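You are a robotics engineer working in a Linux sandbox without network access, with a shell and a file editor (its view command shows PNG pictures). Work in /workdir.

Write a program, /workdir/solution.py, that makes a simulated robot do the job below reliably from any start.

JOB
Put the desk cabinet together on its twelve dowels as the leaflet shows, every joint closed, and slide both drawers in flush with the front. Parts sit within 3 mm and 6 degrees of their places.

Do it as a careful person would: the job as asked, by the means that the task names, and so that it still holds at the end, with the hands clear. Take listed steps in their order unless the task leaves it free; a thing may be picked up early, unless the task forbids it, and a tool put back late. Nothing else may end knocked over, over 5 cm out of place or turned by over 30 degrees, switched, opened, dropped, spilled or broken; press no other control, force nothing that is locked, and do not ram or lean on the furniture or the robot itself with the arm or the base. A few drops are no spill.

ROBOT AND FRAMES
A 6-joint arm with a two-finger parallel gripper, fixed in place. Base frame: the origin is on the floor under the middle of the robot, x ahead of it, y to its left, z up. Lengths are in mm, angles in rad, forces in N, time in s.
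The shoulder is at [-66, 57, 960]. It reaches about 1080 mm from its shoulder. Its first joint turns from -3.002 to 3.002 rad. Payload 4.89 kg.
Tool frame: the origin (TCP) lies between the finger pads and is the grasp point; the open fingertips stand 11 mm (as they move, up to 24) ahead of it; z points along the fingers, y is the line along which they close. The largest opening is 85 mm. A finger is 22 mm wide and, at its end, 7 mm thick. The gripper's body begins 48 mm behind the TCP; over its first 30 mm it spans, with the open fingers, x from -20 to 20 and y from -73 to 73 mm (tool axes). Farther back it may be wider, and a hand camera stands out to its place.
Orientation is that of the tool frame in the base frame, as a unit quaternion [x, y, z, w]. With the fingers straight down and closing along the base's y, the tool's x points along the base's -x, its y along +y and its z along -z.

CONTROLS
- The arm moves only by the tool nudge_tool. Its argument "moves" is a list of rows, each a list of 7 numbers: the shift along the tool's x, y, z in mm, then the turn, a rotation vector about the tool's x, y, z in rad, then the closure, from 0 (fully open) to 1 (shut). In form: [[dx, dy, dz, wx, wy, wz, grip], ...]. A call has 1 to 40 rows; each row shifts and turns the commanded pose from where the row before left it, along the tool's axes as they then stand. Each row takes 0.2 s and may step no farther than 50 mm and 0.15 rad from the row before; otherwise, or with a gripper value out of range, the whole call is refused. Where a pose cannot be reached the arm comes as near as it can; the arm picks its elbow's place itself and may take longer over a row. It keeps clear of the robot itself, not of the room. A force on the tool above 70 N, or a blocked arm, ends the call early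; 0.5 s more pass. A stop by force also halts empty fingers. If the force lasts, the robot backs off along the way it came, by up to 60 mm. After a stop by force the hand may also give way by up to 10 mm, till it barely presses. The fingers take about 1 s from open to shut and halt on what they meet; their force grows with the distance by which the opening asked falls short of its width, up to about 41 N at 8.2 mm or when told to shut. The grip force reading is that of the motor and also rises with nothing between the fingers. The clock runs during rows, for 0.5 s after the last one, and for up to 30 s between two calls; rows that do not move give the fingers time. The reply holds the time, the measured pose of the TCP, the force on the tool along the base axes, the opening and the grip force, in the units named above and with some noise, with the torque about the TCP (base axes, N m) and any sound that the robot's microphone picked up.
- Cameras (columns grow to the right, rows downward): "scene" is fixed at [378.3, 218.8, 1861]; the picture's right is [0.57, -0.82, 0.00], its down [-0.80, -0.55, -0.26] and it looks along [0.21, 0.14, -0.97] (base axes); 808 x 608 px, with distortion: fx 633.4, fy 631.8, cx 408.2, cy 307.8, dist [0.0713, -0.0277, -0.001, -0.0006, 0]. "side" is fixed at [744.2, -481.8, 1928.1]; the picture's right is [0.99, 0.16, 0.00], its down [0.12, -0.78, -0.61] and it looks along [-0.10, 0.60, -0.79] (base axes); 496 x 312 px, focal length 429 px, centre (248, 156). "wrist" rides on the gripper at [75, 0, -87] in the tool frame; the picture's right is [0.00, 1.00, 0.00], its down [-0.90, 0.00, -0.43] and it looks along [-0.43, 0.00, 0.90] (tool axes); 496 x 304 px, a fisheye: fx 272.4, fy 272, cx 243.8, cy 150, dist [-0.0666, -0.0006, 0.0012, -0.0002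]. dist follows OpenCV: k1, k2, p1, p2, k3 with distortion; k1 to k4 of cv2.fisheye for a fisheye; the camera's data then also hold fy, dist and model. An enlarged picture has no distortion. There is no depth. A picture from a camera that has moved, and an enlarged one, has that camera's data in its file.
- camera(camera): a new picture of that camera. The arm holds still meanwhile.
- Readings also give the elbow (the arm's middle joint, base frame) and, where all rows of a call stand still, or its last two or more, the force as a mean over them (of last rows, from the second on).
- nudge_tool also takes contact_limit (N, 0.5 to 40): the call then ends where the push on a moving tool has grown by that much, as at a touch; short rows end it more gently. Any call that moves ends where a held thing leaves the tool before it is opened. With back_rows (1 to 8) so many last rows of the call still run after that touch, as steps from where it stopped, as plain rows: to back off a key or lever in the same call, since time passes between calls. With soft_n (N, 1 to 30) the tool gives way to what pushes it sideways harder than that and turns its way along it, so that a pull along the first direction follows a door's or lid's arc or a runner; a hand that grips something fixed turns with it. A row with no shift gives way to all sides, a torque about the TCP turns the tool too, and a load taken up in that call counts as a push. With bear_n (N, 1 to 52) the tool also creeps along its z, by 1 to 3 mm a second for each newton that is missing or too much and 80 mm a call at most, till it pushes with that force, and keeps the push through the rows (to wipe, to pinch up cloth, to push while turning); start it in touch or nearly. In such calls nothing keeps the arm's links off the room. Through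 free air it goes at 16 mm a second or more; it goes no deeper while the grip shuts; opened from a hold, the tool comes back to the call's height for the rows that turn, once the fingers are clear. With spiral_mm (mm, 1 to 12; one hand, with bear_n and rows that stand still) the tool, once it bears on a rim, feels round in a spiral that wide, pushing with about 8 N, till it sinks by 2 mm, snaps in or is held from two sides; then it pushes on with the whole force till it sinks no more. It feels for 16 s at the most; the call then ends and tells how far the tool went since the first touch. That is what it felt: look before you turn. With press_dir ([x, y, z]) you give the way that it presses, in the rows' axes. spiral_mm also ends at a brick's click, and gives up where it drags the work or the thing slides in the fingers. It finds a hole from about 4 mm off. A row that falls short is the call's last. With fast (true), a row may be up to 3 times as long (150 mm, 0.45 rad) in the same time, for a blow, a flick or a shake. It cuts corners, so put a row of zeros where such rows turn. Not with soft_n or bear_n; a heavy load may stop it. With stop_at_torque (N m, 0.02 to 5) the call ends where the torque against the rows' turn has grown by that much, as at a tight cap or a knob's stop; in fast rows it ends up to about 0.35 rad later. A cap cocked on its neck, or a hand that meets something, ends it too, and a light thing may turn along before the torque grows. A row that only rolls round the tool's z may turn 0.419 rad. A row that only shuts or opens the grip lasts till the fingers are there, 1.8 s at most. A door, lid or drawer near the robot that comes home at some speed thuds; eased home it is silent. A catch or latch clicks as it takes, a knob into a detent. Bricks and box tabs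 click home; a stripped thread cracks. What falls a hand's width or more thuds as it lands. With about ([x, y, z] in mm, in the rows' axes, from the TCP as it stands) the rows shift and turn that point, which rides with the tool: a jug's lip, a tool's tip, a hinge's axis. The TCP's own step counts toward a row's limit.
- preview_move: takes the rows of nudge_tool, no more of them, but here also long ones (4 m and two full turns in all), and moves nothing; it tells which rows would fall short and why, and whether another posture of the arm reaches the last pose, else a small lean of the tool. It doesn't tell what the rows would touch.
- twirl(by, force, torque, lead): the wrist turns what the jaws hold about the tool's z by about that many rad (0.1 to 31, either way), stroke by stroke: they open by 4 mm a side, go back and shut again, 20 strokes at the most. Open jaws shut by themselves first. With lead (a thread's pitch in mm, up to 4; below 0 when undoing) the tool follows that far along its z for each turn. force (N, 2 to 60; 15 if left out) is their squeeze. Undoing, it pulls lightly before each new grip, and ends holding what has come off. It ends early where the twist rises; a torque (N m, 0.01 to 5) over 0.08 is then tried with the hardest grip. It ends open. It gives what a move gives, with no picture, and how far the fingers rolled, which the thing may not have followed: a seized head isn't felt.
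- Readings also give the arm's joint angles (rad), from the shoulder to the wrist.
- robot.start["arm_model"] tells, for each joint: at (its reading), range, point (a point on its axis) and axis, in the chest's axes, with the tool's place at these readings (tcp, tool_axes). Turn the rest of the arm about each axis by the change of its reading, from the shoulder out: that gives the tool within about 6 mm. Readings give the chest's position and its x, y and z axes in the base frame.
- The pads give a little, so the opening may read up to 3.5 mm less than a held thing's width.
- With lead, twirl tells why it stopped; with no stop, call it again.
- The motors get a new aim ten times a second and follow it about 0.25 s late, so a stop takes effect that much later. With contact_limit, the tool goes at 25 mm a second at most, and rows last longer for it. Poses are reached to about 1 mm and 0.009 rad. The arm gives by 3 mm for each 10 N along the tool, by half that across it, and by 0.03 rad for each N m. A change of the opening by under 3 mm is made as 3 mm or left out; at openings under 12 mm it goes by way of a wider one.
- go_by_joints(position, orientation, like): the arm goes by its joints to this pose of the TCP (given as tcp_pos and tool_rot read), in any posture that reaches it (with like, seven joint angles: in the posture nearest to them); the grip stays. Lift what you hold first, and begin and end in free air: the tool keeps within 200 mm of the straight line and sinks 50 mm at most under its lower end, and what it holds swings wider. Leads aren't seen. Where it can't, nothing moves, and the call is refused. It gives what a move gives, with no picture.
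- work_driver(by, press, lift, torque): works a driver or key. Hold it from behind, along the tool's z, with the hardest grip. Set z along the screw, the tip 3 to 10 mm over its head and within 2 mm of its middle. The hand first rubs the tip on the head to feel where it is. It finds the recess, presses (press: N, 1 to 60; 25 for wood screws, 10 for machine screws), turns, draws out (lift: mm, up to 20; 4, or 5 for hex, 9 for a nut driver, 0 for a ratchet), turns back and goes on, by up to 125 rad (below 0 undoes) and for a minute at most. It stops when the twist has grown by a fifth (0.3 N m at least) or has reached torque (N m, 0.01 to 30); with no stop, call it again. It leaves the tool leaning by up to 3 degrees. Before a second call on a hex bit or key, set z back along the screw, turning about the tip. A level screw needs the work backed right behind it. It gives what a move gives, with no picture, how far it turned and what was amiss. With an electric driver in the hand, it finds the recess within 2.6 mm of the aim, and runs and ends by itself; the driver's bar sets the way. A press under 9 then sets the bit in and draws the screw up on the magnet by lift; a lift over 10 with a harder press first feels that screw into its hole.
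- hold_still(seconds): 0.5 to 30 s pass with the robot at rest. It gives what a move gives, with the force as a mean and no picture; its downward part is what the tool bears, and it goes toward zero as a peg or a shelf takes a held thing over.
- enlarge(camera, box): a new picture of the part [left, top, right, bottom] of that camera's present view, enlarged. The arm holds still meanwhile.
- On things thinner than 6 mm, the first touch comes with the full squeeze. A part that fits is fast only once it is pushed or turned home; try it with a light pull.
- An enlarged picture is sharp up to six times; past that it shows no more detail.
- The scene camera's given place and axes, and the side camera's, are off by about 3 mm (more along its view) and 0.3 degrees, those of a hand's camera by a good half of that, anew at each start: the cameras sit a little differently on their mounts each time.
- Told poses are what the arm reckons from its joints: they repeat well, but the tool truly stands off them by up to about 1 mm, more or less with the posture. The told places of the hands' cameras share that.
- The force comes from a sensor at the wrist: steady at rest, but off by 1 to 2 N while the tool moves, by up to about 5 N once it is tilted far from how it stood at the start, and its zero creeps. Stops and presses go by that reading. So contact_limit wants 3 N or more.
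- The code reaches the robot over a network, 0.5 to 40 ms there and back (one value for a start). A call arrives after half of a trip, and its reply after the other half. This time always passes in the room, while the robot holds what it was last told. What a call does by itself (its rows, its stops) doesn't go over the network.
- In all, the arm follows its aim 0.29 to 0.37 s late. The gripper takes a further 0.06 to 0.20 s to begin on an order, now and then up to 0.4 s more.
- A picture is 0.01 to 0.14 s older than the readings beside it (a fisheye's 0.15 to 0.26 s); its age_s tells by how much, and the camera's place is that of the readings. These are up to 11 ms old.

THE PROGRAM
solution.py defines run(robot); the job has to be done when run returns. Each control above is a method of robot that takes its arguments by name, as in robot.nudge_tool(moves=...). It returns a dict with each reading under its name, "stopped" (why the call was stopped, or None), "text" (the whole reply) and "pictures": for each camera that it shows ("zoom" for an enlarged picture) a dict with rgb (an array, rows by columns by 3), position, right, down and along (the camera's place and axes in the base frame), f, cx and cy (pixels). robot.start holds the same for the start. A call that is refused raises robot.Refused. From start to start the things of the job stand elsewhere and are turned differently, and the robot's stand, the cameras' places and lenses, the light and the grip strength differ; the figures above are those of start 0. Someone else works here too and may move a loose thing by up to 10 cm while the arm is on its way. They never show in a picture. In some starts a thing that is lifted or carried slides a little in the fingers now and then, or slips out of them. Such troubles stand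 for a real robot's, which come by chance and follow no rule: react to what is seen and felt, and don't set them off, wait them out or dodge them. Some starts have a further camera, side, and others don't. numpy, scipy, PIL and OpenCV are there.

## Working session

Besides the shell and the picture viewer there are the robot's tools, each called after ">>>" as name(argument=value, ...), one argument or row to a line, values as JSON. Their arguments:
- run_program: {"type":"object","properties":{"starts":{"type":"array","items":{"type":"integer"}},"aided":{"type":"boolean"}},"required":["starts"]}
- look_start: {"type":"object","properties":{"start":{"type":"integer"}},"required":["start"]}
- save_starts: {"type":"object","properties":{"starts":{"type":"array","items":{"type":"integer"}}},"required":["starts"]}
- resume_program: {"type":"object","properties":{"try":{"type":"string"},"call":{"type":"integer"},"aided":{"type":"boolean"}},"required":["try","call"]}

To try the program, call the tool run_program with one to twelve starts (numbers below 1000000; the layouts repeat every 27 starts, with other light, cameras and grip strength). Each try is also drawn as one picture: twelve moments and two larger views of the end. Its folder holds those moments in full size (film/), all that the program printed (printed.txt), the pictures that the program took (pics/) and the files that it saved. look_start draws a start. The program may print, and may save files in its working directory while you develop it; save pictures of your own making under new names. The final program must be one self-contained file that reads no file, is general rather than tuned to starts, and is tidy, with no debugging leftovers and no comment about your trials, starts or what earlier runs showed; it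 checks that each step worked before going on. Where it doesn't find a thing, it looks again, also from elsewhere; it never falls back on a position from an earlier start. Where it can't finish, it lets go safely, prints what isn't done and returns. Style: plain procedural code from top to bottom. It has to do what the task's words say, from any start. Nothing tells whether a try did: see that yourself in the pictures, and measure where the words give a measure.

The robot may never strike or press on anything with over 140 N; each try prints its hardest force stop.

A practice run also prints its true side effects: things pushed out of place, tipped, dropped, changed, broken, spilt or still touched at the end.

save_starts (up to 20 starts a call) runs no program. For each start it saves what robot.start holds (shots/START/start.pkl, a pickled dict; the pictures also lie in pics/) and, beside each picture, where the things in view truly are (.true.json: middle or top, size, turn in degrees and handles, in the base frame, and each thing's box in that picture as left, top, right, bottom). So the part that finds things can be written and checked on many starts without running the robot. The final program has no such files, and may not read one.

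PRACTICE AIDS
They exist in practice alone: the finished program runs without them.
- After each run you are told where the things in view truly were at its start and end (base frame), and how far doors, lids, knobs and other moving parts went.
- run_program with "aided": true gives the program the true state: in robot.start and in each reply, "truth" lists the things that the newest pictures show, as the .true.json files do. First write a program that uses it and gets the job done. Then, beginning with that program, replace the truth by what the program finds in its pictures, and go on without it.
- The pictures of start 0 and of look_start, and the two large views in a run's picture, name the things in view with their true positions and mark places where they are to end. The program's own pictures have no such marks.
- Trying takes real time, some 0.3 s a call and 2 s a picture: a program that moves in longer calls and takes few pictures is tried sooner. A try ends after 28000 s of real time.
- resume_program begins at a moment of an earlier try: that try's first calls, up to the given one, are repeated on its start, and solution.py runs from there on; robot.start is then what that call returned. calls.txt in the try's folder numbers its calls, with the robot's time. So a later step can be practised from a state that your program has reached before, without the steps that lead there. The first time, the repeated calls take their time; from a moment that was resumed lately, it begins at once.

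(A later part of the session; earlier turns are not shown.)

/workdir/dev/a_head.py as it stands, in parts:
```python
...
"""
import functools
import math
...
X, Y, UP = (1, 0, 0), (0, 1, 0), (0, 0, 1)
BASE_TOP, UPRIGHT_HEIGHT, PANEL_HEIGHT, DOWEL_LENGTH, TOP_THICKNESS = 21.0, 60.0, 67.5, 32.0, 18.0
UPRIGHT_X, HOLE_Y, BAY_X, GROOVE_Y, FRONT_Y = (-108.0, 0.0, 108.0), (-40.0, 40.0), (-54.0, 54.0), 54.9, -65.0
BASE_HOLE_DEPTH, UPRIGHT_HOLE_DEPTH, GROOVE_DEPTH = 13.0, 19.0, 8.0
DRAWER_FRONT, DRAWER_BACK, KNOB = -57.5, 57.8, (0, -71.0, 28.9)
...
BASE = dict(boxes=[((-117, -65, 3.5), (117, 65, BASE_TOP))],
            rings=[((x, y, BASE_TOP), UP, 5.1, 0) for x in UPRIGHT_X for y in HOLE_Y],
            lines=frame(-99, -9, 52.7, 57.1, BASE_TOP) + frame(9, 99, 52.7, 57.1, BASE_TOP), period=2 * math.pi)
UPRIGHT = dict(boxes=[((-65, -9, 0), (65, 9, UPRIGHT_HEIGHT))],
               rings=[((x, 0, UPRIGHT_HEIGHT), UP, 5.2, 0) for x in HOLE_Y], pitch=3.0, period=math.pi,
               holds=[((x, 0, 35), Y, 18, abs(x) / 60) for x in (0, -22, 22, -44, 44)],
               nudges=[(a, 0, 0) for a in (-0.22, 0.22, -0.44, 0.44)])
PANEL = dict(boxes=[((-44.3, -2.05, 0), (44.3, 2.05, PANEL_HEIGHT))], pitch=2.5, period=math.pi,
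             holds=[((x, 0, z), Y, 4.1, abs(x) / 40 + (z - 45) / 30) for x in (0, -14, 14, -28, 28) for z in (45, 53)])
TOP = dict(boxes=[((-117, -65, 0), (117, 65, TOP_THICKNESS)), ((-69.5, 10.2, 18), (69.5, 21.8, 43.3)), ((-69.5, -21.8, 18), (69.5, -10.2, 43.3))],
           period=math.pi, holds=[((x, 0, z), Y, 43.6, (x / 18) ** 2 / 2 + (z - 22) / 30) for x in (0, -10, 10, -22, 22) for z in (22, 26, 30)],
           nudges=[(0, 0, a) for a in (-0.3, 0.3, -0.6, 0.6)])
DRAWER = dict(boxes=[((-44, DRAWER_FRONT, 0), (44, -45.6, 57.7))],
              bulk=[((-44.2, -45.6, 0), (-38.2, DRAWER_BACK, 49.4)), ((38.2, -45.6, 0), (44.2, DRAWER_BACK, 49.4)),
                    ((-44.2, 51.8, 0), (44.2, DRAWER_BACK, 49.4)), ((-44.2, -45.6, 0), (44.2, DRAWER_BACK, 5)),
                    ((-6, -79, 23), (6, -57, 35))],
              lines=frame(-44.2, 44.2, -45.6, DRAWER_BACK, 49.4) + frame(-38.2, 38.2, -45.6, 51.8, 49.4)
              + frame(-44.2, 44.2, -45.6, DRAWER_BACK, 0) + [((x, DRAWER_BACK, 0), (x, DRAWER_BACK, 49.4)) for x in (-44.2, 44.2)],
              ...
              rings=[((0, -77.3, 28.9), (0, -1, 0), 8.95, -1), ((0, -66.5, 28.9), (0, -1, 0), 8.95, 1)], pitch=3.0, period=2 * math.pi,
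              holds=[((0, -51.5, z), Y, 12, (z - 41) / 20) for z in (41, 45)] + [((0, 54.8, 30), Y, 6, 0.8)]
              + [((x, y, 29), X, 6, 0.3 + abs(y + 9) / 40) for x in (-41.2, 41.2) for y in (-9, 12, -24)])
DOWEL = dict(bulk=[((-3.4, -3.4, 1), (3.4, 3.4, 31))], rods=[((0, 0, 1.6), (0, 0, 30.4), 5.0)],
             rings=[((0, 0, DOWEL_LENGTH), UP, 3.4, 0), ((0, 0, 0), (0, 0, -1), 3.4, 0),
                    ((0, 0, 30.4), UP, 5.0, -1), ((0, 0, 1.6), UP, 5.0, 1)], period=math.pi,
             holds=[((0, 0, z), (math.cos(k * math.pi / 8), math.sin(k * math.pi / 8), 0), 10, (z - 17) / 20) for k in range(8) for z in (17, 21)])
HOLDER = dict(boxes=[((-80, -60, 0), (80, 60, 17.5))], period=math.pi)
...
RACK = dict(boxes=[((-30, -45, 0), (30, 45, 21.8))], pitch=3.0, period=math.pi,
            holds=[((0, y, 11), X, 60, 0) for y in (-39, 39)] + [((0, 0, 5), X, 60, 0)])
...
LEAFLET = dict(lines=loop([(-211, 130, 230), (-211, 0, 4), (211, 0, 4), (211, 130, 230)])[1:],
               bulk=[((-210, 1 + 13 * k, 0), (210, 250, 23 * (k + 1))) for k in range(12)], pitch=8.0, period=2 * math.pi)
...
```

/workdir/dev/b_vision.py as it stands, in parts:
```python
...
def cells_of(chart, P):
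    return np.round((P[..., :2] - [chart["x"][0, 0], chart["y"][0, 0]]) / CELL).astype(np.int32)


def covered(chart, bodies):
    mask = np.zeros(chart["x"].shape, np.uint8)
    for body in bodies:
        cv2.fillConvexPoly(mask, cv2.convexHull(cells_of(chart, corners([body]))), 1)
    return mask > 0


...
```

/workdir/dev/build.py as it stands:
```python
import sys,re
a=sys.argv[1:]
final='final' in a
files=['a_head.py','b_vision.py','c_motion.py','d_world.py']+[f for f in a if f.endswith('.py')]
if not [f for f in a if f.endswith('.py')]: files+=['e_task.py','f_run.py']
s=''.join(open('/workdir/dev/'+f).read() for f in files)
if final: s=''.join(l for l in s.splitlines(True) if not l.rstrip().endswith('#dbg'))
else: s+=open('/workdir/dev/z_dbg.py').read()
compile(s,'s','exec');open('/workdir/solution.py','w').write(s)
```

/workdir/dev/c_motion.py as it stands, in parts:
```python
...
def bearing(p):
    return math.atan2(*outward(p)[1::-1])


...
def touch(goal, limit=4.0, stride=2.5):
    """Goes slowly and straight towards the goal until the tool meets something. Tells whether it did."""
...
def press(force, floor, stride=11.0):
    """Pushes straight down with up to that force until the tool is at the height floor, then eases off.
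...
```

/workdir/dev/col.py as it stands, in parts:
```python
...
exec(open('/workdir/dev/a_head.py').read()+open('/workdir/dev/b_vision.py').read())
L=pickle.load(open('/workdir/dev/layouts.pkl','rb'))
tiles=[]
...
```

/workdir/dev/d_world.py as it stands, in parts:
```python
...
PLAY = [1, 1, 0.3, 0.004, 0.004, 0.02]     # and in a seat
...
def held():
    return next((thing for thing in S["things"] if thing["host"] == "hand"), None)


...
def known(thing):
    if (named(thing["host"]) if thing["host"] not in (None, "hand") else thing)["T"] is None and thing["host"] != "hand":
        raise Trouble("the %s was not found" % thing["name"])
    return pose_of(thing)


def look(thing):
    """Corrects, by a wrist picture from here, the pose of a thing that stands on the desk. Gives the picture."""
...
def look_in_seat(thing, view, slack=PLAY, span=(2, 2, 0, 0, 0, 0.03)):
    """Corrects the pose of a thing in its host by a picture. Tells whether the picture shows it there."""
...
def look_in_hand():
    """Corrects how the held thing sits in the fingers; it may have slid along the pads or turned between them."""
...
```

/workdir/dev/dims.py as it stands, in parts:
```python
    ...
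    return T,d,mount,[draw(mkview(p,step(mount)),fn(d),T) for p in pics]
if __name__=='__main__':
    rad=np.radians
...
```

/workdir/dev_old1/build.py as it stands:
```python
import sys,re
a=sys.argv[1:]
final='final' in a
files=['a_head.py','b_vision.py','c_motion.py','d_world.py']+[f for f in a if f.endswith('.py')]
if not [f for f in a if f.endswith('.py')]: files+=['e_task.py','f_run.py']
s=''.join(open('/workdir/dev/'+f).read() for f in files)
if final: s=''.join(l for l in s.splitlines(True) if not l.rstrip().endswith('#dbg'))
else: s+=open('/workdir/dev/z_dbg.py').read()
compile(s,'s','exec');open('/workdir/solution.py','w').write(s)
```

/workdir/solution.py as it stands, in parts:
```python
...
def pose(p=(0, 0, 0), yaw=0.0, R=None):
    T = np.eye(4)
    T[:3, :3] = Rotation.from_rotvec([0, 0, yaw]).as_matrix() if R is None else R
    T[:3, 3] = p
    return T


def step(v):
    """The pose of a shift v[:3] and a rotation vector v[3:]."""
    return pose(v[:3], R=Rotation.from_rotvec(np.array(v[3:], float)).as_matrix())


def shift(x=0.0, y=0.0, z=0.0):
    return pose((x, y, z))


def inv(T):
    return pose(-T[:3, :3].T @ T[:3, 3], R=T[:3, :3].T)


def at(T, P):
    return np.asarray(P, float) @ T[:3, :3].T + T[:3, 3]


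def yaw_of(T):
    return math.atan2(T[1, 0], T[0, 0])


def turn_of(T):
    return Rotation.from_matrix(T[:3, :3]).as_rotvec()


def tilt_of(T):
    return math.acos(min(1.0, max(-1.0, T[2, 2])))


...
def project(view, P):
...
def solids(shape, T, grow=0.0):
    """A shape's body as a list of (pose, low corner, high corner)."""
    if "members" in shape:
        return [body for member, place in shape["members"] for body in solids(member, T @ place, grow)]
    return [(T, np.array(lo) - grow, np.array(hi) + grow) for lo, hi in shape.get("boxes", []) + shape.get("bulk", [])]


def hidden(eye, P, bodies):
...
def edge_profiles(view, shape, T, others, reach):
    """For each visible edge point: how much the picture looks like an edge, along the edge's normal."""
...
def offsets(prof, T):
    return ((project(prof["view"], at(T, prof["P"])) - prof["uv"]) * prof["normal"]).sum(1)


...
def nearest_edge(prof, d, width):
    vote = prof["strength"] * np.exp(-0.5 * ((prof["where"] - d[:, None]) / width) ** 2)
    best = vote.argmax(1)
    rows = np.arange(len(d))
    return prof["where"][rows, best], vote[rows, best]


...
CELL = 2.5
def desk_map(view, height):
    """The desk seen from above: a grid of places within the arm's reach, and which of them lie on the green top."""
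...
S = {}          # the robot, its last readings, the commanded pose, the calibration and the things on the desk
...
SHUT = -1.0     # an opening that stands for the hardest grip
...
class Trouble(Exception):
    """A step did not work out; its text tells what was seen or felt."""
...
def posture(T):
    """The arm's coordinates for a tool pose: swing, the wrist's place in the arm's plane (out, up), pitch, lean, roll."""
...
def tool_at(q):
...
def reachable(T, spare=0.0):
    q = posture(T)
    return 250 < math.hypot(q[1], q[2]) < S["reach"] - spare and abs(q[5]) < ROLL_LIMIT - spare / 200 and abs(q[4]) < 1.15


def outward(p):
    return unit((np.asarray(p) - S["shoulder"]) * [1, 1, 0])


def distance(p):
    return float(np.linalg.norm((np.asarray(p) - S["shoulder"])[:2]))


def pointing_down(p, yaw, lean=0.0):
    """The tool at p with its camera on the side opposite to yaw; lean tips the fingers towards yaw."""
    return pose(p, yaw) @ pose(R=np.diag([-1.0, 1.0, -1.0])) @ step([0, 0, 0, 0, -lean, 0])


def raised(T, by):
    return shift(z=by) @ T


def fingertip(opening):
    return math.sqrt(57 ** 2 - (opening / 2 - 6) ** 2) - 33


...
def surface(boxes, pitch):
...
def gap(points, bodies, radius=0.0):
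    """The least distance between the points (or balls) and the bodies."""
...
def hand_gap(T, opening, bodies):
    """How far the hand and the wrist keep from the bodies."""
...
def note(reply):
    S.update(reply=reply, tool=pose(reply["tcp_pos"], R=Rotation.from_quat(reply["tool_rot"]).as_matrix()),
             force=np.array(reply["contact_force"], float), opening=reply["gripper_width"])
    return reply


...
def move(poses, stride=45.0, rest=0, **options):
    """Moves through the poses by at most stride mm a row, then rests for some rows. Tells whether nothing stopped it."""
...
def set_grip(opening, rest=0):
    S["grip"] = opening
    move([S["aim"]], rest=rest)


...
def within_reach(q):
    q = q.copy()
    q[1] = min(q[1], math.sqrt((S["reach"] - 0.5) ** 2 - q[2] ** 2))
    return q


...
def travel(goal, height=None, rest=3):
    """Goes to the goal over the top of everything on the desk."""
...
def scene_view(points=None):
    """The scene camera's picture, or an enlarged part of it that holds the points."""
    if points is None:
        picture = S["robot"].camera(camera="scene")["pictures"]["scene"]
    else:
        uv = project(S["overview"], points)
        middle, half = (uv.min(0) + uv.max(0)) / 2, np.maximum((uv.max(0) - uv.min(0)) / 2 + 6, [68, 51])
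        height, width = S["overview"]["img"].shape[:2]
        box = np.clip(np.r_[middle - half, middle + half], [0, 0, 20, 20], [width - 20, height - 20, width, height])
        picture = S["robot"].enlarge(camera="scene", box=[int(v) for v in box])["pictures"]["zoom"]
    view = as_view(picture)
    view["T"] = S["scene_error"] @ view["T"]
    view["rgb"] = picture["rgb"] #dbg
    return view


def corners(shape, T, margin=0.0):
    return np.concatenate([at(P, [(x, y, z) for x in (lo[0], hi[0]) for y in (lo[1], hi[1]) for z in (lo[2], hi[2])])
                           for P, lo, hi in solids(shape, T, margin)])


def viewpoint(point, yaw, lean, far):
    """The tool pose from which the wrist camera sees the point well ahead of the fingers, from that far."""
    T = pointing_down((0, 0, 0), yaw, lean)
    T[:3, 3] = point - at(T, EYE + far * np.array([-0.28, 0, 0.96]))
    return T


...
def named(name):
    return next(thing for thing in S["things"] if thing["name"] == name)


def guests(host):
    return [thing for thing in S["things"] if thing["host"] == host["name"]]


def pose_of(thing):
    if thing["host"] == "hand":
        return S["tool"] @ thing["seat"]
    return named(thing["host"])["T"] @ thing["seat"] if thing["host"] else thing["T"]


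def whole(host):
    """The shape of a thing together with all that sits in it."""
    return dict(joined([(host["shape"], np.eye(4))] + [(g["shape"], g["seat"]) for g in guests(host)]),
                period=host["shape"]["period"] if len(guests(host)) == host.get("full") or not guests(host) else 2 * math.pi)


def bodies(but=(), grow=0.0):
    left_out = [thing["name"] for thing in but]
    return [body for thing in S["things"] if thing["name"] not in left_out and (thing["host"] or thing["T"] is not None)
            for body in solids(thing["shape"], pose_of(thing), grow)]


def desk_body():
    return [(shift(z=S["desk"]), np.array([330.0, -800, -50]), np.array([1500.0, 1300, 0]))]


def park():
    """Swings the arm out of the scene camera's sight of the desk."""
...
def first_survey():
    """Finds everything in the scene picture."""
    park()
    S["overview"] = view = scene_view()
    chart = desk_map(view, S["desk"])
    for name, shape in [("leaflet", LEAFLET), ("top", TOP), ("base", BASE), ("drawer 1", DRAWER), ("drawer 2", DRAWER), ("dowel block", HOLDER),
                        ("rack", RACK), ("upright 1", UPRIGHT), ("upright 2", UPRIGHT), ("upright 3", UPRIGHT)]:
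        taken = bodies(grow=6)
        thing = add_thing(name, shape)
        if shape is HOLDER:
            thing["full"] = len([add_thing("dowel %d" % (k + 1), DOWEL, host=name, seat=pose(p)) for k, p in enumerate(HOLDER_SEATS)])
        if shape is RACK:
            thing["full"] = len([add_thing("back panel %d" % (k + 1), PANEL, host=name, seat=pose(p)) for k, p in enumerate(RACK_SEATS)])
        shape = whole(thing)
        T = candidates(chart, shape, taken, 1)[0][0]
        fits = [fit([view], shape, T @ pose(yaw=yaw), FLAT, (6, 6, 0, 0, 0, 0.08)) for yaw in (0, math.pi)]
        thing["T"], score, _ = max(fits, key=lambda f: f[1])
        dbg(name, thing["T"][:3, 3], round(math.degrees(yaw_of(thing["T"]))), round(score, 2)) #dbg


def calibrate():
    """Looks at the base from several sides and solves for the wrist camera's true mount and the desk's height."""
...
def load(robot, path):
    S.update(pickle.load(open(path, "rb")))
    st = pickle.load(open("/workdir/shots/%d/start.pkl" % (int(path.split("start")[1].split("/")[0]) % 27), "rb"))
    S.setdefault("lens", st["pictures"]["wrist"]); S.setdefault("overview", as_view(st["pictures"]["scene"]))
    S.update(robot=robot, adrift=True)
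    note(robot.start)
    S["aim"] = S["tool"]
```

```bash
cd /workdir; sed -i 's/holds=\[((0, -51.5, z), Y, 12, (z - 41) \/ 20) for z in (41, 45)\]/holds=[((0, -51.5, z), Y, 12, (z - 44) \/ 20) for z in (44, 47)]/' dev/a_head.py
cat > dev/e_task.py <<'EOF'


# ---------------------------------------------------------------- choosing a grip
# A grip has the tool's pose in the thing's frame while it is held (hold) and as the fingers close (take).

STANDOFF = 55.0
LEAST_ROOM = 2.5


def grips_of(shape, nudged=False):
    found = []
    for point, axis, width, cost in shape["holds"]:
        down = np.array([1.0, 0, 0] if axis[2] else [0, 0, -1.0])
        for y in (np.array(axis, float), -np.array(axis, float)):
            for angle in np.arange(36) * math.pi / 18:
                z = math.cos(angle) * down + math.sin(angle) * np.cross(y, down)
                hold = pose(point - z * fingertip(width), R=np.stack([np.cross(y, z), y, z], 1))
                for turn in shape.get("nudges", []) if nudged else [(0, 0, 0)]:
                    found.append(dict(hold=hold, take=pose(point) @ step([0, 0, 0, *turn]) @ inv(pose(point)) @ hold, width=width,
                                      open=82 if nudged else width + 17, nudged=nudged, cost=cost + 4 * np.linalg.norm(turn)))
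    return found


def strain(tools):
    """How awkward these tool poses are: a lean costs most, a camera on the side away from the robot a little."""
    lean = np.arccos(np.clip(-tools[..., 2, 2], -1, 1))
    return np.where(lean < 1.1, 3 * lean ** 2 + 0.15 * (1 + (tools[..., :3, 0] * outward(tools[..., :3, 3])).sum(-1)), np.inf)


def room(thing, T, grip, way, taking):
    """How much room the hand has to take the thing from T or to leave it there; way moves it from there into free air."""
    tool = T @ grip["take" if taking else "hold"]
    path = [tool, tool @ shift(z=-STANDOFF / 2), tool @ shift(z=-STANDOFF)]
    if not all(reachable(P, 4) for P in (tool, path[-1], way @ tool)):
        return -1.0
    others, own = bodies([thing]) + desk_body(), solids(whole(thing), T)
    tests = [(P, grip["open"], own) for P in path] + [(way @ tool, grip["width"], [])]
    tests.append((tool, grip["width"] + 8, [] if taking and grip["nudged"] else own))
    least = 1e3
    for P, opening, itself in tests:
        least = min(least, hand_gap(P, opening, others), 2 * hand_gap(P, opening, itself))
        if least < LEAST_ROOM:
            break
    return least


def plan(thing, goals, way, grips=None):
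    """The best grip with which the thing can be taken from where it is to one of the goals, or None."""
    grips = grips_of(thing["shape"]) if grips is None else grips
    if not grips:
        return None
    T = known(thing)
    costs = np.array([grip["cost"] for grip in grips]) + strain(T @ np.array([grip["take"] for grip in grips]))
    costs = costs[:, None] + 1.5 * strain(np.array(goals)[None] @ np.array([grip["hold"] for grip in grips])[:, None])
    best, lowest, rooms, tried = None, np.inf, {}, 0
    for i, j in zip(*np.unravel_index(np.argsort(costs, axis=None), costs.shape)):
        if costs[i, j] >= lowest or tried > 12:
            break
        if i not in rooms:
            rooms[i] = room(thing, T, grips[i], shift(z=25), True)
        if rooms[i] >= LEAST_ROOM:
            least = min(rooms[i], room(thing, goals[j], grips[i], way, False))
            tried += best is not None
            if least >= LEAST_ROOM and costs[i, j] + 0.12 * max(0, 7 - least) < lowest:
                best, lowest = dict(grips[i], goal=j, room=least), costs[i, j] + 0.12 * max(0, 7 - least)
    return best


def clearance_map(taken, desk_only=True):
    """A function that tells how far points lie, seen from above, from the bodies and from the desk's edge."""
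    chart = S["chart"]
    free = ~covered(chart, taken) & (ndimage.binary_erosion(chart["desk"], iterations=6) | (not desk_only))
    far = cv2.distanceTransform(free.astype(np.uint8), cv2.DIST_L2, 5) * CELL

    def clearance(points):
        cells = np.clip(cells_of(chart, points), 0, np.array(far.shape[::-1]) - 1)
        return far[cells[..., 1], cells[..., 0]]
    return clearance


def drawer_lane(T, bays=BAY_X):
    """The room in front of the cabinet that a drawer needs on its way in."""
    return [(T, np.array([x - 48.0, -222, 0]), np.array([x + 48.0, FRONT_Y, 100])) for x in bays]


def free_spots(thing, rest):
    """Poses on the desk in which the thing, resting in this way, has room round it, the nearest first."""
    now = pose_of(thing)
    clearance = clearance_map(bodies([thing]) + drawer_lane(known(named("base"))))
    box = corners(solids(whole(thing), rest))
    footprint = surface([(box.min(0) * [1, 1, 0], box.max(0) * [1, 1, 0] + UP)], 20)[::2]
    places = np.array([(x, y, S["desk"]) for x in range(200, 1000, 20) for y in range(-500, 900, 20) if 480 < distance((x, y, 0)) < 880])
    spots = []
    for turn in np.arange(-5, 7) * math.pi / 6:
        yaw = yaw_of(now @ inv(rest)) + turn
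        least = clearance(places[:, None] + at(pose(yaw=yaw), footprint)).min(1)
        costs = np.linalg.norm(places - now[:3, 3], axis=1) + 30 * abs(turn) + 4 * np.maximum(0, 45 - least)
        spots += [(cost, p, yaw) for cost, p in zip(costs[least > 15], places[least > 15])]
    return [pose(p, yaw) @ rest for _, p, yaw in sorted(spots, key=lambda spot: spot[0])[:400]]


def plan_move(thing, rest, will_do):
    """A grip and a free spot to which the thing can be moved, such that will_do() holds with it there."""
    now = dict(thing)
    spots = free_spots(thing, rest)
    for nudged in (False, True):
        grips = [(grip["cost"] + strain(known(thing) @ grip["take"]), grip) for grip in grips_of(thing["shape"], nudged)]
        grips = (grip for cost, grip in sorted(grips, key=lambda pair: pair[0]) if cost < np.inf)
        grips = list(itertools.islice((grip for grip in grips if room(thing, known(thing), grip, shift(z=25), True) >= LEAST_ROOM), 16))
        for spot in (spots[:10] + spots[10::10]) if grips else []:
            thing.update(host=None, T=spot)
            fine = will_do()
            thing.update(now)
            grip = plan(thing, [spot], shift(z=25), grips) if fine else None
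            if grip:
                return grip, spot
    raise Trouble("no way was found to take the %s" % thing["name"])


# ---------------------------------------------------------------- taking and leaving things

def pick(thing, grip, lift=25):
    """Looks at the thing from close by and takes it. Gives False if it lies so differently that the grip will not do."""
    dbg("pick", thing["name"], "lean %.0f" % math.degrees(math.pi - tilt_of(known(thing) @ grip["take"])), "room %.1f" % grip["room"], grip["hold"][:3, 3], grip["nudged"]) #dbg
    S["grip"] = grip["open"]
    travel(known(thing) @ grip["take"] @ shift(z=-STANDOFF))
    view = look(named(thing["host"]) if thing["host"] else thing)
    if thing["host"] and not look_in_seat(thing, view, [0.5, 0.5, 0.2, 0.004, 0.004, 0.004] if thing["shape"] is DOWEL else PLAY, None):
        name = thing["host"]
        thing.update(host=None, T=None)
        raise Trouble("the %s is not in the %s" % (thing["name"], name))
    tool = pose_of(thing) @ grip["take"]
    if np.linalg.norm((tool @ shift(z=-STANDOFF) - S["aim"])[:3, 3]) > 12 or room(thing, pose_of(thing), grip, shift(z=lift), True) < 1:
        return False
    move([tool @ shift(z=-STANDOFF + 10), tool @ shift(z=-30)], 25)
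    if touch(tool, 5, 5):
        raise Trouble("the fingers met something on their way to the %s" % thing["name"])
    set_grip(SHUT, 1)
    dbg("  gripped", S["opening"], S["force"]) #dbg
    if not max(1.0, grip["width"] - 4) < S["opening"] < grip["width"] + (12 if grip["nudged"] else 2.5):
        set_grip(grip["open"])
        raise Trouble("the fingers closed to %.1f mm at the %s" % (S["opening"], thing["name"]))
    off = inv(tool) @ S["tool"]
    thing.update(host="hand", seat=inv(grip["hold"] @ step([off[0, 3], 0, off[2, 3], 0, turn_of(off)[1], 0])), grip=grip)
    if lift:
        move([raised(tool, lift)], 9)
    return True


def tool_for(T):
    """The tool pose that puts the held thing at T."""
    return T @ inv(held()["seat"])


def let_go(host, T):
    """Opens the fingers and backs off; the thing that they held stays at T, in that host or on the desk."""
    thing = held()
    set_grip(thing["grip"]["open"], 1)
    thing.update(host=host and host["name"], T=T, seat=inv(host["T"]) @ T if host else None)
    move([S["aim"] @ shift(z=-32)], 16)


def set_down(T):
    travel(tool_for(raised(T, 25)))
    look_in_hand()
    move([tool_for(raised(T, 8))], 20)
    touch(tool_for(raised(T, -8)), 3.5, 2)
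    let_go(None, T)


def move_thing(thing, rest, will_do):
    """Sets the thing down at a free spot where will_do() holds."""
    survey()
    for _ in range(3):
        grip, spot = plan_move(thing, rest, will_do)
        dbg("move", thing["name"], "from", pose_of(thing)[:3, 3], "to", spot[:3, 3], round(math.degrees(yaw_of(spot @ inv(pose_of(thing)))))) #dbg
        if pick(thing, grip):
            return set_down(spot)
    raise Trouble("the %s could not be moved" % thing["name"])


def take(thing, goals, way):
    """Picks the thing up with a grip that suits one of the goals. One that is out of reach is fetched first."""
    for _ in range(6):
        grip = plan(thing, goals, way)
        if grip is None and thing["host"] == "rack":
            move_thing(named("rack"), np.eye(4), lambda: all(plan(panel, goals, way) for panel in guests(named("rack"))))
        elif grip is None:
            move_thing(thing, np.eye(4), lambda: plan(thing, goals, way))
        elif pick(thing, grip):
            return
    raise Trouble("the %s could not be taken" % thing["name"])


def best_goal(goals, way):
    """Which of the goals suits the held thing as it sits in the fingers."""
    thing = held()
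    grip = dict(thing["grip"], hold=inv(thing["seat"]))
    for k in np.argsort(strain(np.array(goals) @ grip["hold"])):
        if strain(goals[k] @ grip["hold"]) < np.inf and room(thing, goals[k], grip, way, False) > 0:
            return k
    raise Trouble("the %s cannot be put in as it sits in the fingers" % thing["name"])


def lower_in(T, depth, force):
    """Lowers the held thing by that depth into its place at T, feeling for the way in. Gives what it still lacks."""
    tool = tool_for(T)
    move([raised(tool, depth + 2)], 10)
    for _ in range(3):
        touch(raised(tool, -1.5), 5, 2)
        lack = S["tool"][2, 3] - tool[2, 3]
        dbg("  lowered", round(lack, 1), S["tool"][:2, 3] - tool[:2, 3]) #dbg
        if lack < depth - 3:
            break
        move([S["aim"]], rest=3, bear_n=10, spiral_mm=3, press_dir=[float(v) for v in -S["aim"][2, :3]])
        tool = pose(np.r_[S["tool"][:2, 3], tool[2, 3]], R=tool[:3, :3])
        S["aim"] = raised(tool, S["tool"][2, 3] - tool[2, 3])
    if 1 < S["tool"][2, 3] - tool[2, 3] < depth - 3:
        press(force, tool[2, 3], 5)
    return S["tool"][2, 3] - tool[2, 3]


def push_home(point, above, force):
    """Presses with shut fingers on what stands about that far above the point. Gives how far above the point it ends."""
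    options = []
    for lean in (0, 0.1, 0.2, 0.3, 0.45):
        for yaw in [yaw_of(S["aim"]) + math.pi] * (lean == 0) + [bearing(point) + turn for turn in (0, -0.8, 0.8)]:
            tool = pointing_down(point, yaw, lean) @ shift(-11 if lean else 0, 0, -fingertip(0))
            if reachable(raised(tool, above + 20), 4):
                options.append(tool)
    tool = next((T for T in options if hand_gap(raised(T, above + 8), 0, bodies()) > 3), None)
    if tool is None:
        raise Trouble("the hand finds no room to press")
    high = raised(tool, above + 12)
    if np.linalg.norm((high - S["aim"])[:3, 3]) < 45 and np.linalg.norm(turn_of(inv(high) @ S["aim"])) < 0.5:
        move([high], 20)
    else:
        travel(high, 0)
    if S["grip"] != SHUT:
        set_grip(SHUT)
    move([raised(tool, above + 4)], 10)
    if not touch(raised(tool, -4), 4, 2):
        return S["tool"][2, 3] - tool[2, 3]
    dbg("  touch", round(S["tool"][2, 3] - tool[2, 3], 2)) #dbg
    press(force, tool[2, 3] - 0.2)
    left = S["tool"][2, 3] - tool[2, 3]
    dbg("  pressed", round(left, 2)) #dbg
    move([raised(tool, left + 12)], 15)
    return left
EOF
cat > dev/f_run.py <<'EOF'


# ---------------------------------------------------------------- the steps of the leaflet

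HALF_TURNS = [np.eye(4), pose(yaw=math.pi)]


def part_for(place, shape):
    """The part that is meant for this place; at first, the nearest one of its kind that is left."""
    if place not in S["places"]:
        left = [thing for thing in S["things"] if thing["shape"] is shape and thing["name"] not in S["places"].values()]
        S["places"][place] = min(left, key=lambda thing: distance(known(thing)[:3, 3]) if pose_of(thing) is not None else 1e4)["name"]
    return named(S["places"][place])


def upright_at(x):
    return named(S["places"]["upright", x])


def look_at_cabinet(parts=()):
    view = look(named("base"))
    return all([look_in_seat(part, view) for part in parts])


def put_in(thing, seat, turns, depth, force, beside=(), aside=0):
    """Takes the thing to the seat in the cabinet that seat() gives, lowers it in by depth and lets go. Gives what it lacks.

    The parts beside it are looked at first, from aside if the thing hides them."""
    base = named("base")
    way = shift(z=depth + 18)

    def goals():
        return [known(base) @ seat() @ turn for turn in turns]

    if thing is not held():
        take(thing, goals(), way)
    k = best_goal(goals(), way)
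    for _ in range(3):
        hover = tool_for(way @ goals()[k])
        if aside:
            sides = [raised(hover, 45) @ shift(30, y, 0) for y in (-aside, aside)]
            hover = tool_at(within_reach(posture(min(sides, key=lambda T: distance(T[:3, 3])))))
        if np.linalg.norm((hover - S["aim"])[:2, 3]) < 10:
            move([hover], 15, rest=3)
        else:
            travel(hover)
        look_in_hand()
        look_at_cabinet(beside)
        if aside:
            move([pose(np.r_[tool_for(goals()[k])[:2, 3], hover[2, 3]], R=hover[:3, :3]), tool_for(way @ goals()[k])], 30)
        lack = lower_in(goals()[k], depth, force)
        if lack < min(depth - 4, 12):
            let_go(base, raised(goals()[k], max(0.0, lack)))
            return lack
        move([raised(S["aim"], 12)], 6)
    raise Trouble("the %s did not go in" % thing["name"])


def drive_home(thing, seat, points, force):
    """Presses on these points of a thing that is in the cabinet until it is down on its seat."""
    base = named("base")
    for _ in range(3):
        above = max(0.0, thing["seat"][2, 3] - seat[2, 3])
        lacks = [push_home(at(base["T"] @ seat, point), above, force) for point in points]
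        if min(lacks) < -3:
            thing.update(host=None, T=None)
            raise Trouble("the %s is not in its place" % thing["name"])
        thing["seat"][2, 3] = seat[2, 3] + max(0.0, max(lacks) - 0.5)
        if max(lacks) < 1.2:
            thing["seat"][2, 3] = seat[2, 3]
            return
        force = min(force + 12, 62)
    raise Trouble("the %s stands %.1f mm proud" % (thing["name"], max(lacks)))


def fit_dowel(x, y, upper):
    dowel = part_for(("dowel", x, y, upper), DOWEL)
    depth = UPRIGHT_HOLE_DEPTH if upper else BASE_HOLE_DEPTH

    def mouth():
        if upper:
            return min((upright_at(x)["seat"] @ shift(end, 0, UPRIGHT_HEIGHT) for end in HOLE_Y), key=lambda T: abs(T[1, 3] - y))
        return shift(x, y, BASE_TOP)

    if dowel["host"] != "base":
        turns = [pose(yaw=k * math.pi / 6) for k in range(12)]
        put_in(dowel, lambda: pose(mouth()[:3, 3] - [0, 0, 11]), turns, 11, 16, [upright_at(x)] if upper else [])
        dowel["stands on"] = upright_at(x)["name"] if upper else None
    drive_home(dowel, pose(mouth()[:3, 3] - [0, 0, depth]), [(0, 0, DOWEL_LENGTH)], 48)


def upright_seat(x):
    return pose((x * 1.003, 0, BASE_TOP), math.pi / 2)


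def fit_upright(x):
    upright = part_for(("upright", x), UPRIGHT)
    if upright["host"] != "base":
        put_in(upright, lambda: upright_seat(x), HALF_TURNS, DOWEL_LENGTH - BASE_HOLE_DEPTH, 18)
    drive_home(upright, upright_seat(x), [(0, 0, UPRIGHT_HEIGHT)], 30)


def cabinet_will_do(T, drawers_too):
    """Whether the arm reaches all uprights with the cabinet at T, and if asked, whether the drawers have their way in."""
    points = [(x, 0, 0) for x in UPRIGHT_X] + [(x, -190, 0) for x in BAY_X if drawers_too]
    fixed = bodies([thing for thing in S["things"] if thing["shape"] not in (LEAFLET, RACK, HOLDER)])
    lane = np.concatenate([at(T, surface([(lo, hi * [1, 1, 0] + UP)], 14)) for T, lo, hi in drawer_lane(T)])
    return max(distance(p) for p in at(T, points)) < 880 and (not drawers_too or gap(lane + [0, 0, 10], fixed) > 4)


def cabinet_paths(drawers_too):
    """Ways to slide the cabinet over the desk to where it will do, the shortest first."""
    base = named("base")
    now = known(base)
    clearance = clearance_map(bodies([base]))
    rim = surface([((-117, -65, 0), (117, 65, 1))], 13)[::2]
    least = min(10.0, clearance(at(now, rim)).min() - 1)
    moves = [(x, y, turn * math.pi / 18) for x in range(-240, 241, 20) for y in range(-240, 241, 20) for turn in range(-18, 19)]
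    for x, y, turn in sorted(moves, key=lambda m: math.hypot(m[0], m[1], 120 * m[2])):
        T = pose(now[:3, 3] + [x, y, 0], yaw_of(now) + turn)
        if clearance(at(T, rim)).min() > 12 and distance(T[:3, 3]) > 520 and cabinet_will_do(T, drawers_too):
            path = [pose(now[:3, 3] + [x * k, y * k, 0], yaw_of(now) + turn * k) for k in np.linspace(0, 1, 13)]
            if all(clearance(at(P, rim)).min() > least for P in path):
                yield path


def settle_cabinet(drawers_too):
    """Slides the cabinet by its middle upright, if the rest of the job cannot be done where it stands."""
    base, upright = named("base"), upright_at(0)
    if cabinet_will_do(known(base), drawers_too):
        return
    survey()
    path = next(cabinet_paths(drawers_too), None)
    if path is None:
        return
    seat = upright["seat"]
    grips = [grip for grip in grips_of(UPRIGHT) if all(reachable(T @ seat @ grip["hold"], 4) for T in path)]
    grip = plan(upright, [path[-1] @ seat], shift(z=25), grips)
    dbg("slide cabinet", path[-1][:3, 3] - path[0][:3, 3], math.degrees(yaw_of(path[-1] @ inv(path[0])))) #dbg
    if grip is None or not pick(upright, grip, 0):
        raise Trouble("the cabinet could not be taken by its middle upright")
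    seat = inv(base["T"]) @ pose_of(upright)
    try:
        move([tool_for(T @ inv(path[0]) @ base["T"] @ seat) for T in path[1:]], 6, rest=3, contact_limit=18)
        base["T"] = pose(np.r_[pose_of(upright)[:2, 3], S["desk"]], yaw_of(pose_of(upright) @ inv(seat)))
        look(base)
        square = min((base["T"] @ upright_seat(0) @ turn for turn in HALF_TURNS), key=lambda T: abs(yaw_of(T @ inv(pose_of(upright)))))
        move([tool_for(square)], 3, rest=1)
    finally:
        let_go(base, pose_of(upright))
    if not cabinet_will_do(base["T"], drawers_too):
        raise Trouble("the cabinet did not follow")


def between_uprights(bay, y):
    """The middle between the two uprights of a bay, at this depth."""
    sides = [upright_at(x)["seat"] for x in UPRIGHT_X if abs(x - bay) < 60]
    return np.mean([T[0, 3] + T[0, 0] / T[1, 0] * (y - T[1, 3]) for T in sides])


def fit_panel(bay):
    panel = part_for(("panel", bay), PANEL)

    def seat():
        return shift(between_uprights(bay, GROOVE_Y), GROOVE_Y, BASE_TOP - GROOVE_DEPTH)

    if panel["host"] != "base":
        put_in(panel, seat, HALF_TURNS, UPRIGHT_HEIGHT + GROOVE_DEPTH, 10, [upright_at(x) for x in UPRIGHT_X if abs(x - bay) < 60])
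    drive_home(panel, seat(), [(0, 0, PANEL_HEIGHT)], 20)


def fit_top():
    top = named("top")

    def seat():
        middle = np.mean([upright_at(x)["seat"][:2, 3] for x in UPRIGHT_X], 0)
        return pose(np.r_[middle, BASE_TOP + UPRIGHT_HEIGHT])

    if top["host"] != "base":
        put_in(top, seat, HALF_TURNS, DOWEL_LENGTH - UPRIGHT_HOLE_DEPTH, 25, aside=165)
    drive_home(top, seat(), [(x, 0, TOP_THICKNESS) for x in (-98, 98)], 40)


def view_of(point, yaw, far):
    """Goes to where the wrist camera sees the point, looking towards yaw or nearly so."""
    for turn in (0, 0.35, -0.35, 0.8, -0.8):
        for lean in (0.25, 0):
            T = viewpoint(point, yaw + turn, lean, far)
            if reachable(T) and hand_gap(T, S["opening"], bodies([held()])) > 15:
                return travel(T)
    raise Trouble("the hand finds no room to look")


def tell_drawers():
    """Tells the drawers apart by the colour of the nearer one's front, against its plain wooden rim."""
    drawers = sorted((thing for thing in S["things"] if thing["shape"] is DRAWER), key=lambda thing: distance(known(thing)[:3, 3]))
    drawer = drawers[0]
    yaw = yaw_of(drawer["T"]) + math.pi / 2
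    outer = math.cos(yaw - bearing(drawer["T"][:3, 3])) > 0
    view_of(at(drawer["T"], (0, -50, 40)), yaw if outer else yaw + math.pi, 250)
    view = look(drawer)

    def warmth(points):
        points = at(drawer["T"], points)
        points = points[~hidden(view["T"][:3, 3], points, bodies() + view["hand"])]
        if len(points) < 4:
            raise Trouble("the drawer's front is hidden")
        uv = project(view, points).astype(np.float32)
        colour = np.median(cv2.remap(view["img"], uv[None, :, 0], uv[None, :, 1], cv2.INTER_LINEAR)[0], 0)
        return colour[0] - colour[2]

    across = np.arange(-32, 33, 8)
    front = warmth([(x, y, z) for x in across for y in (DRAWER_FRONT - 0.3, -45.3) for z in (44, 50)])
    front -= warmth([(x, -51.5, 58) for x in across])
    dbg("front colour", front) #dbg
    if abs(front) < 0.15:
        raise Trouble("the drawer's colour is not clear")
    for thing, bay in zip(drawers, BAY_X if front > 0 else BAY_X[::-1]):
        thing["name"] = "yellow drawer" if bay < 0 else "teal drawer"
        S["places"]["drawer", bay] = thing["name"]


def start_drawer(drawer, bay):
    """Carries the drawer into its bay far enough to stay there by itself."""
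    base = named("base")

    def place(depth, lift, aside=0.0):
        return known(base) @ shift(between_uprights(bay, FRONT_Y) + aside, FRONT_Y + depth - DRAWER_BACK, BASE_TOP + lift)

    def way():
        return place(-14, 4) @ inv(place(78, 1))

    for other in [thing for thing in S["things"] if thing["shape"] is DRAWER and not thing["host"] and thing is not drawer]:
        lane = np.concatenate([at(T, surface([(lo, hi)], 12)) for T, lo, hi in drawer_lane(base["T"], [bay])])
        if gap(lane, solids(DRAWER, known(other))) < 8 and not held():
            move_thing(other, np.eye(4), lambda: True)
    if drawer is not held():
        take(drawer, [place(78, 1)], way())
    best_goal([place(78, 1)], way())
    travel(tool_for(place(-14, 4)))
    for aside in (0, 0, 1, -1, 2, -2):
        look_in_hand()
        look_at_cabinet([upright_at(x) for x in UPRIGHT_X if abs(x - bay) < 60])
        move([tool_for(place(-4, 4, aside))], 10)
        if not touch(tool_for(place(14, 4, aside)), 3.5, 1.5):
            touch(tool_for(place(78, 1.5)), 7, 4)
        depth = at(inv(base["T"]) @ pose_of(drawer), (0, DRAWER_BACK, 0))[1] - FRONT_Y
        dbg("  drawer depth", round(depth, 1), S["force"]) #dbg
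        if depth > 70:
            touch(raised(S["aim"], -5), 3, 1.5)
            return let_go(base, place(depth, 0))
        move([tool_for(place(-14, 4, aside))], 8, rest=3)
    raise Trouble("the %s did not go into its bay" % drawer["name"])


def fit_drawer(bay):
    if ("drawer", bay) not in S["places"]:
        tell_drawers()
    base, drawer = named("base"), named(S["places"]["drawer", bay])
    if drawer["host"] != "base":
        start_drawer(drawer, bay)
    for _ in range(5):
        S["grip"] = SHUT
        view_of(at(known(base), (bay, FRONT_Y - 10, 50)), yaw_of(base["T"]) + math.pi / 2, 220)
        view = look(base)
        if not look_in_seat(drawer, view, [1, 3, 0.3, 0.004, 0.004, 0.01], (1, 8, 0, 0, 0, 0)):
            raise Trouble("the %s is not seen in its bay" % drawer["name"])
        proud = FRONT_Y - at(drawer["seat"], (0, DRAWER_FRONT, 0))[1]
        dbg("  proud", round(proud, 2)) #dbg
        if proud < 1.0:
            break
        tip = at(pose_of(drawer), (0, -79.5 - 11, 24 + fingertip(0)))
        inward = base["T"][:3, 1]
        tools = [pointing_down(tip, yaw_of(base["T"]) + turn) for turn in (math.pi / 2, -math.pi / 2)]
        tool = min(tools, key=lambda T: abs(posture(T)[5] - posture(S["aim"])[5]) + 10 * (not reachable(T, 4)))
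        travel(pose(-6 * inward) @ tool, 0)
        touch(pose((proud - 0.2) * inward) @ tool, 12, 3)
        drawer["seat"] = shift(y=(S["tool"][:3, 3] - tip) @ inward) @ drawer["seat"]
        move([pose(-10 * inward) @ S["aim"]], 10)
    if abs(proud) > 2.5:
        raise Trouble("the %s stands %.1f mm off the front" % (drawer["name"], proud))


def return_rack():
    rack = named("rack")
    home = S["homes"]["rack"]
    if rack.get("grip") and (rack is held() or np.linalg.norm((known(rack) - home)[:2, 3]) > 25):
        goals = [home]
        if rack is not held():
            take(rack, goals, shift(z=25))
        set_down(home)


def find_all():
    survey()
    calibrate()
    S["homes"] = dict(rack=named("rack")["T"])


def recover():
    """Gets the hand into free air after trouble and looks where everything is."""
    thing = held()
    if thing and S["opening"] < max(1.0, thing["grip"]["width"] - 4):
        thing.update(host=None, T=None)
    S.update(aim=S["tool"], adrift=True)
    move([raised(S["aim"], 25) if held() else S["aim"] @ shift(z=-35)], 12)
    survey()


def run(robot):
    begin(robot)
    S["places"] = {}
    steps = [("find the parts", find_all, ())]
    steps += [("lower dowel", fit_dowel, (x, y, False)) for x in UPRIGHT_X for y in HOLE_Y]
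    steps += [("middle upright", fit_upright, (0,)), ("bring the cabinet within reach", settle_cabinet, (False,))]
    steps += [("outer upright", fit_upright, (x,)) for x in UPRIGHT_X[::2]]
    steps += [("make room for the drawers", settle_cabinet, (True,))]
    steps += [("back panel", fit_panel, (x,)) for x in BAY_X] + [("put the rack back", return_rack, ())]
    steps += [("upper dowel", fit_dowel, (x, y, True)) for x in UPRIGHT_X for y in HOLE_Y]
    steps += [("top", fit_top, ())] + [("drawer", fit_drawer, (x,)) for x in BAY_X]
    first = dbg_resume(robot) #dbg
    for k, (name, task, where) in enumerate(steps):
        if k < first: continue #dbg
        dbg_step(k, name, where) #dbg
        for attempt in range(4):
            try:
                if attempt:
                    recover()
                task(*where)
                break
            except Trouble as trouble:
                print("%s: %s" % (name, trouble))
        else:
            print("Not done: " + ", ".join(name for name, _, _ in steps[k:]))
            return
    park()
    print("The cabinet is together and both drawers are in.")
EOF
sed -i 's/^import functools$/import functools\nimport itertools/' dev/a_head.py
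cat > dev/z_dbg.py <<'EOF'


# ---- debugging
import pickle, time, os
np.set_printoptions(precision=1, suppress=True, linewidth=170)
DBG = dict(n=0, t0=time.time(), calls=0, log=open("log.txt", "w") if os.path.basename(os.getcwd()) not in ("workdir", "dev") else None)
SHAPES = dict(BASE=BASE, UPRIGHT=UPRIGHT, PANEL=PANEL, TOP=TOP, DRAWER=DRAWER, DOWEL=DOWEL, HOLDER=HOLDER, RACK=RACK, LEAFLET=LEAFLET)
_print = print


def print(*a):
    _print("[%.0f]" % S["reply"]["time_s"], *a, flush=True)
    dbg("!!!!", *a)


def dbg(*a):
    _print("[%.0f]" % S["reply"]["time_s"], *a, flush=True, file=DBG["log"])


def dbg_move(reply, options):
    extra = [l for l in reply["text"].split("\n") if l.split(":")[0] not in ("time_s", "tcp_pos", "tool_rot", "contact_force", "moment", "gripper_width",
             "grasp_force", "joint angles", "elbow", "chest position", "chest axes", "mean force") and not l.startswith("joints allow") and "changed by as much" not in l]
    if extra:
        dbg("     mv", options, "p", S["tool"][:3, 3], "F", S["force"], "M", reply["moment"], "w", S["opening"], " / ".join(extra)[:230])


def dbg_fit(name, view, items, others=()):
    im = cv2.resize(view["rgb"], None, fx=1.5, fy=1.5, interpolation=cv2.INTER_CUBIC)
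    for shape, T in items:
        p = edge_profiles(view, shape, T, others, 2)
        if p:
            w, v = nearest_edge(p, offsets(p, T), 1.2)
            for q, x in zip(p["uv"], v):
                cv2.circle(im, tuple(int(a) for a in np.round(((q + 0.5) * 1.5 - 0.5) * 8)), 9, (0, 255, 0) if x > 0.4 else (255, 0, 0), -1, cv2.LINE_AA, 3)
    DBG["n"] += 1
    cv2.putText(im, "%d %s t=%.0f" % (DBG["n"], name, S["reply"]["time_s"]), (5, 22), 0, 0.7, (255, 255, 0), 2)
    cv2.imwrite("f%04d_%03d_%s.jpg" % (S["reply"]["time_s"], DBG["n"], name.replace(" ", "_")), im[..., ::-1], [cv2.IMWRITE_JPEG_QUALITY, 80])


def dbg_step(k, name, where):
    dbg("=== step", k, name, where, "real %.0f cpu %.0f" % (time.time() - DBG["t0"], time.process_time()))
    state = {key: v for key, v in S.items() if key not in ("robot", "reply")}
    state["things"] = [dict(t, shape=next(n for n, s in SHAPES.items() if s is t["shape"])) for t in S["things"]]
    small = lambda v: dict(v, img=v["img"][..., :1].astype(np.uint8), rgb=None)
    state["overview"] = small(S["overview"]); state["lens"] = dict(S["lens"], rgb=S["lens"]["rgb"][..., :1] * 0)
    if "chart" in S: state["chart"] = dict(x=S["chart"]["x"].astype(np.float32), y=S["chart"]["y"].astype(np.float32), desk=S["chart"]["desk"])
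    import gzip
    pickle.dump((k, state), gzip.open("state%02d_%.1f.pkl" % (k, S["reply"]["time_s"]), "wb", 1))


def load_state(path):
    import gzip
    k, state = pickle.load(gzip.open(path, "rb"))
    S.update(state)
    for t in S["things"]:
        t["shape"] = SHAPES[t["shape"]]
    return k


_begin = begin


def begin(robot):
    if robot.start["time_s"] < 1:
        return _begin(robot)
    S["robot"] = robot
    note(robot.start)


def dbg_resume(robot):
    if robot.start["time_s"] < 1:
        return 0
    k = load_state(open("/workdir/dev/resume.txt").read().strip())
    note(robot.start)
    S["adrift"] = True
    return k
EOF
python3 dev/build.py && cat > dev/offplan.py <<'EOF'
"""Offline dry run of the planner over the known layouts."""
import pickle, sys, time
exec(open('/workdir/solution.py').read())
L=pickle.load(open('/workdir/dev/layouts.pkl','rb'))
def dbg(*a): pass
def setup(s):
    st=pickle.load(open('/workdir/shots/%d/start.pkl'%s,'rb'))
    class R: start=st
    _begin(R); S["places"]={}
    S["chart"]=desk_map(S["overview"],740.)
    names=dict(leaf=["leaflet"],top=["top"],base=["base"],drawer=["drawer 1","drawer 2"],holder=["dowel block"],rack=["rack"],up=["upright 1","upright 2","upright 3"])
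    for n,T in L[s]: named(names[n].pop(0))["T"]=pose(np.r_[T[:2,3],740.],yaw_of(T))
    S["homes"]=dict(rack=named("rack")["T"])
def survey(): pass
def lean(T): return round(math.degrees(math.pi-tilt_of(T)))
def pick(thing,grip,lift=25):
    out.append("%s(%d%s r%.0f)"%(thing["name"].replace("upright","u").replace("dowel ","d").replace("back panel ","p"),lean(known(thing)@grip["take"]),"n" if grip["nudged"] else "",grip["room"]))
    S["tool"]=known(thing)@grip["take"]; thing.update(host="hand",seat=inv(grip["hold"]),grip=grip); return True
def set_down(T):
    out.append("-> desk r%.0f;"%distance(T[:3,3])); held().update(host=None,T=T)
def put_in(thing,seat,turns,depth,force,beside=(),aside=0):
    base=named("base"); way=shift(z=depth+18); goals=[base["T"]@seat()@t for t in turns]
    take(thing,goals,way); k=best_goal(goals,way); thing.update(host="base",seat=seat()@turns[k])
def drive_home(thing,seat,points,force): thing["seat"][2,3]=seat[2,3]
def settle(d):
    if not cabinet_will_do(named("base")["T"],d):
        p=next(cabinet_paths(d),None)
        if p is None: out.append("NO CABINET PATH")
        else:
            out.append("SLIDE %s %d;"%(np.round(p[-1][:2,3]-p[0][:2,3]),math.degrees(yaw_of(p[-1]@inv(p[0]))))); named("base")["T"]=p[-1]
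def drawer(bay,name):
    base=named("base"); dr=named(name)
    place=lambda depth,lift: base["T"]@shift(bay,FRONT_Y+depth-DRAWER_BACK,BASE_TOP+lift)
    for other in [t for t in S["things"] if t["shape"] is DRAWER and not t["host"] and t is not dr]:
        lane=np.concatenate([at(T,surface([(lo,hi)],12)) for T,lo,hi in drawer_lane(base["T"],[bay])])
        if gap(lane,solids(DRAWER,known(other)))<8: move_thing(other,np.eye(4),lambda:True)
    take(dr,[place(78,1)],place(-14,4)@inv(place(78,1))); dr.update(host="base",seat=inv(base["T"])@place(115,0))
def dry(order=1):
    steps=[(fit_dowel,(x,y,False)) for x in UPRIGHT_X for y in HOLE_Y]+[(fit_upright,(0,)),(settle,(False,)),(fit_upright,(-108.,)),(fit_upright,(108.,)),(settle,(True,))]
    steps+=[(fit_panel,(x,)) for x in BAY_X]+[(return_rack,())]+[(fit_dowel,(x,y,True)) for x in UPRIGHT_X for y in HOLE_Y]+[(fit_top,())]
    steps+=[(drawer,(x,n)) for x,n in zip(BAY_X,["drawer 1","drawer 2"][::order])]
    for f,a in steps:
        t=time.time()
        try: f(*a)
        except Trouble as e: out.append("\n   TROUBLE %s %s %s"%(f.__name__,a,e)); return False
        if time.time()-t>4: out.append("[%.0fs]"%(time.time()-t))
    return True
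if __name__=="__main__":
  for s in map(int,sys.argv[1:]):
    setup(s); out=[]; t0=time.time(); dry(1 if s%2 else -1)
    _print(s,"%.0fs"%(time.time()-t0)," ".join(o for o in out if not (o[0]=="d" and o[1].isdigit() and "(0 r" in o)))
EOF
cd dev; (timeout 560 python3 offplan.py 0 1 2 3 4 5 6 > /tmp/a.txt 2>&1 &  timeout 560 python3 offplan.py 7 8 9 10 11 12 13 > /tmp/b.txt 2>&1; wait); cat /tmp/a.txt /tmp/b.txt
```

```text
0 9s d12(10 r4) d6(10 r4) u 3(0 r8) SLIDE [-60. -40.] 0; u 2(0 r8) u 1(20 r8) p2(0 r8) p1(0 r8) top(10 r7) drawer 2(10 r5) -> desk r879; drawer 2(0 r3) drawer 1(0 r3)
1 9s u 1(0 r8) u 2(0 r8) u 3(0 r8) p2(0 r8) p1(10 r8) top(0 r8) drawer 1(20 r8) -> desk r864; drawer 1(0 r3) drawer 2(0 r3)
2 7s u 2(0 r8) u 3(0 r8) u 1(40 r8) p2(0 r8) p1(0 r8) top(0 r8) 
   TROUBLE drawer (-54.0, 'drawer 2') no way was found to take the drawer 2
3 8s u 2(0 r8) u 3(0 r8) u 1(0 r8) p2(10 r8) p1(10 r8) top(0 r8) drawer 1(0 r3) drawer 2(20 r8) -> desk r879; drawer 2(0 r3)
4 11s u 1(0 r8) u 3(0 r8) u 2(10 r8) p2(0 r8) p1(0 r8) top(0 r8) drawer 2(0 r3) drawer 1(10 r8) -> desk r861; drawer 1(10 r3)
5 10s u 1(0 r8) u 2(0 r8) u 3(0 r8) SLIDE [-40. -60.] 49; p2(0 r8) p1(10 r8) top(0 r8) drawer 1(10 r8) -> desk r879; drawer 1(0 r3) drawer 2(30 r7) -> desk r868; drawer 2(0 r3)
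6 112s d12(10 r3) u 1(0 r8) u 2(0 r8) u 3(0 r8) NO CABINET PATH p2(0 r8) p1(0 r8) d6(10 r4) d4(10 r4) d2(10 r4) top(10 r7) 
   TROUBLE drawer (-54.0, 'drawer 2') no way was found to take the drawer 2
7 9s d6(10 r4) u 1(0 r8) SLIDE [-20.   0.] 0; u 2(0 r8) u 3(10 r8) p2(10 r8) p1(10 r8) top(0 r8) drawer 1(30 r7) -> desk r849; drawer 1(0 r3) drawer 2(10 r3)
8 9s u 3(0 r8) u 2(0 r8) u 1(0 r8) p2(0 r8) p1(0 r8) top(0 r8) drawer 2(0 r3) drawer 1(10 r8) -> desk r868; drawer 1(10 r3)
9 9s u 1(0 r8) u 3(0 r8) u 2(10 r8) SLIDE [-20. -20.] 0; p2(0 r8) p1(0 r8) top(30 r7) drawer 1(10 r8) -> desk r777; drawer 1(0 r3) drawer 2(0 r3)
10 8s u 3(0 r8) u 1(0 r8) u 2(0 r8) SLIDE [-40. -40.] 29; p2(0 r8) p1(0 r8) top(0 r8) drawer 2(0 r3) drawer 1(30 r8) -> desk r869; drawer 1(0 r3)
11 9s u 1(0 r8) u 2(0 r8) u 3(0 r8) p2(0 r8) p1(0 r8) top(0 r8) drawer 2(0 r8) -> desk r707; drawer 1(20 r8) -> desk r862; drawer 1(0 r3) drawer 2(0 r3)
12 8s u 3(0 r8) u 1(0 r8) u 2(0 r8) SLIDE [-20.   0.] 0; p2(10 r8) p1(40 r5) top(0 r8) drawer 2(30 r4) -> desk r860; drawer 2(0 r3) drawer 1(0 r3)
13 10s u 3(0 r8) u 1(0 r8) u 2(0 r8) p2(20 r8) p1(40 r3) top(0 r8) drawer 1(30 r4) -> desk r840; drawer 1(0 r3) drawer 2(0 r3)
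```

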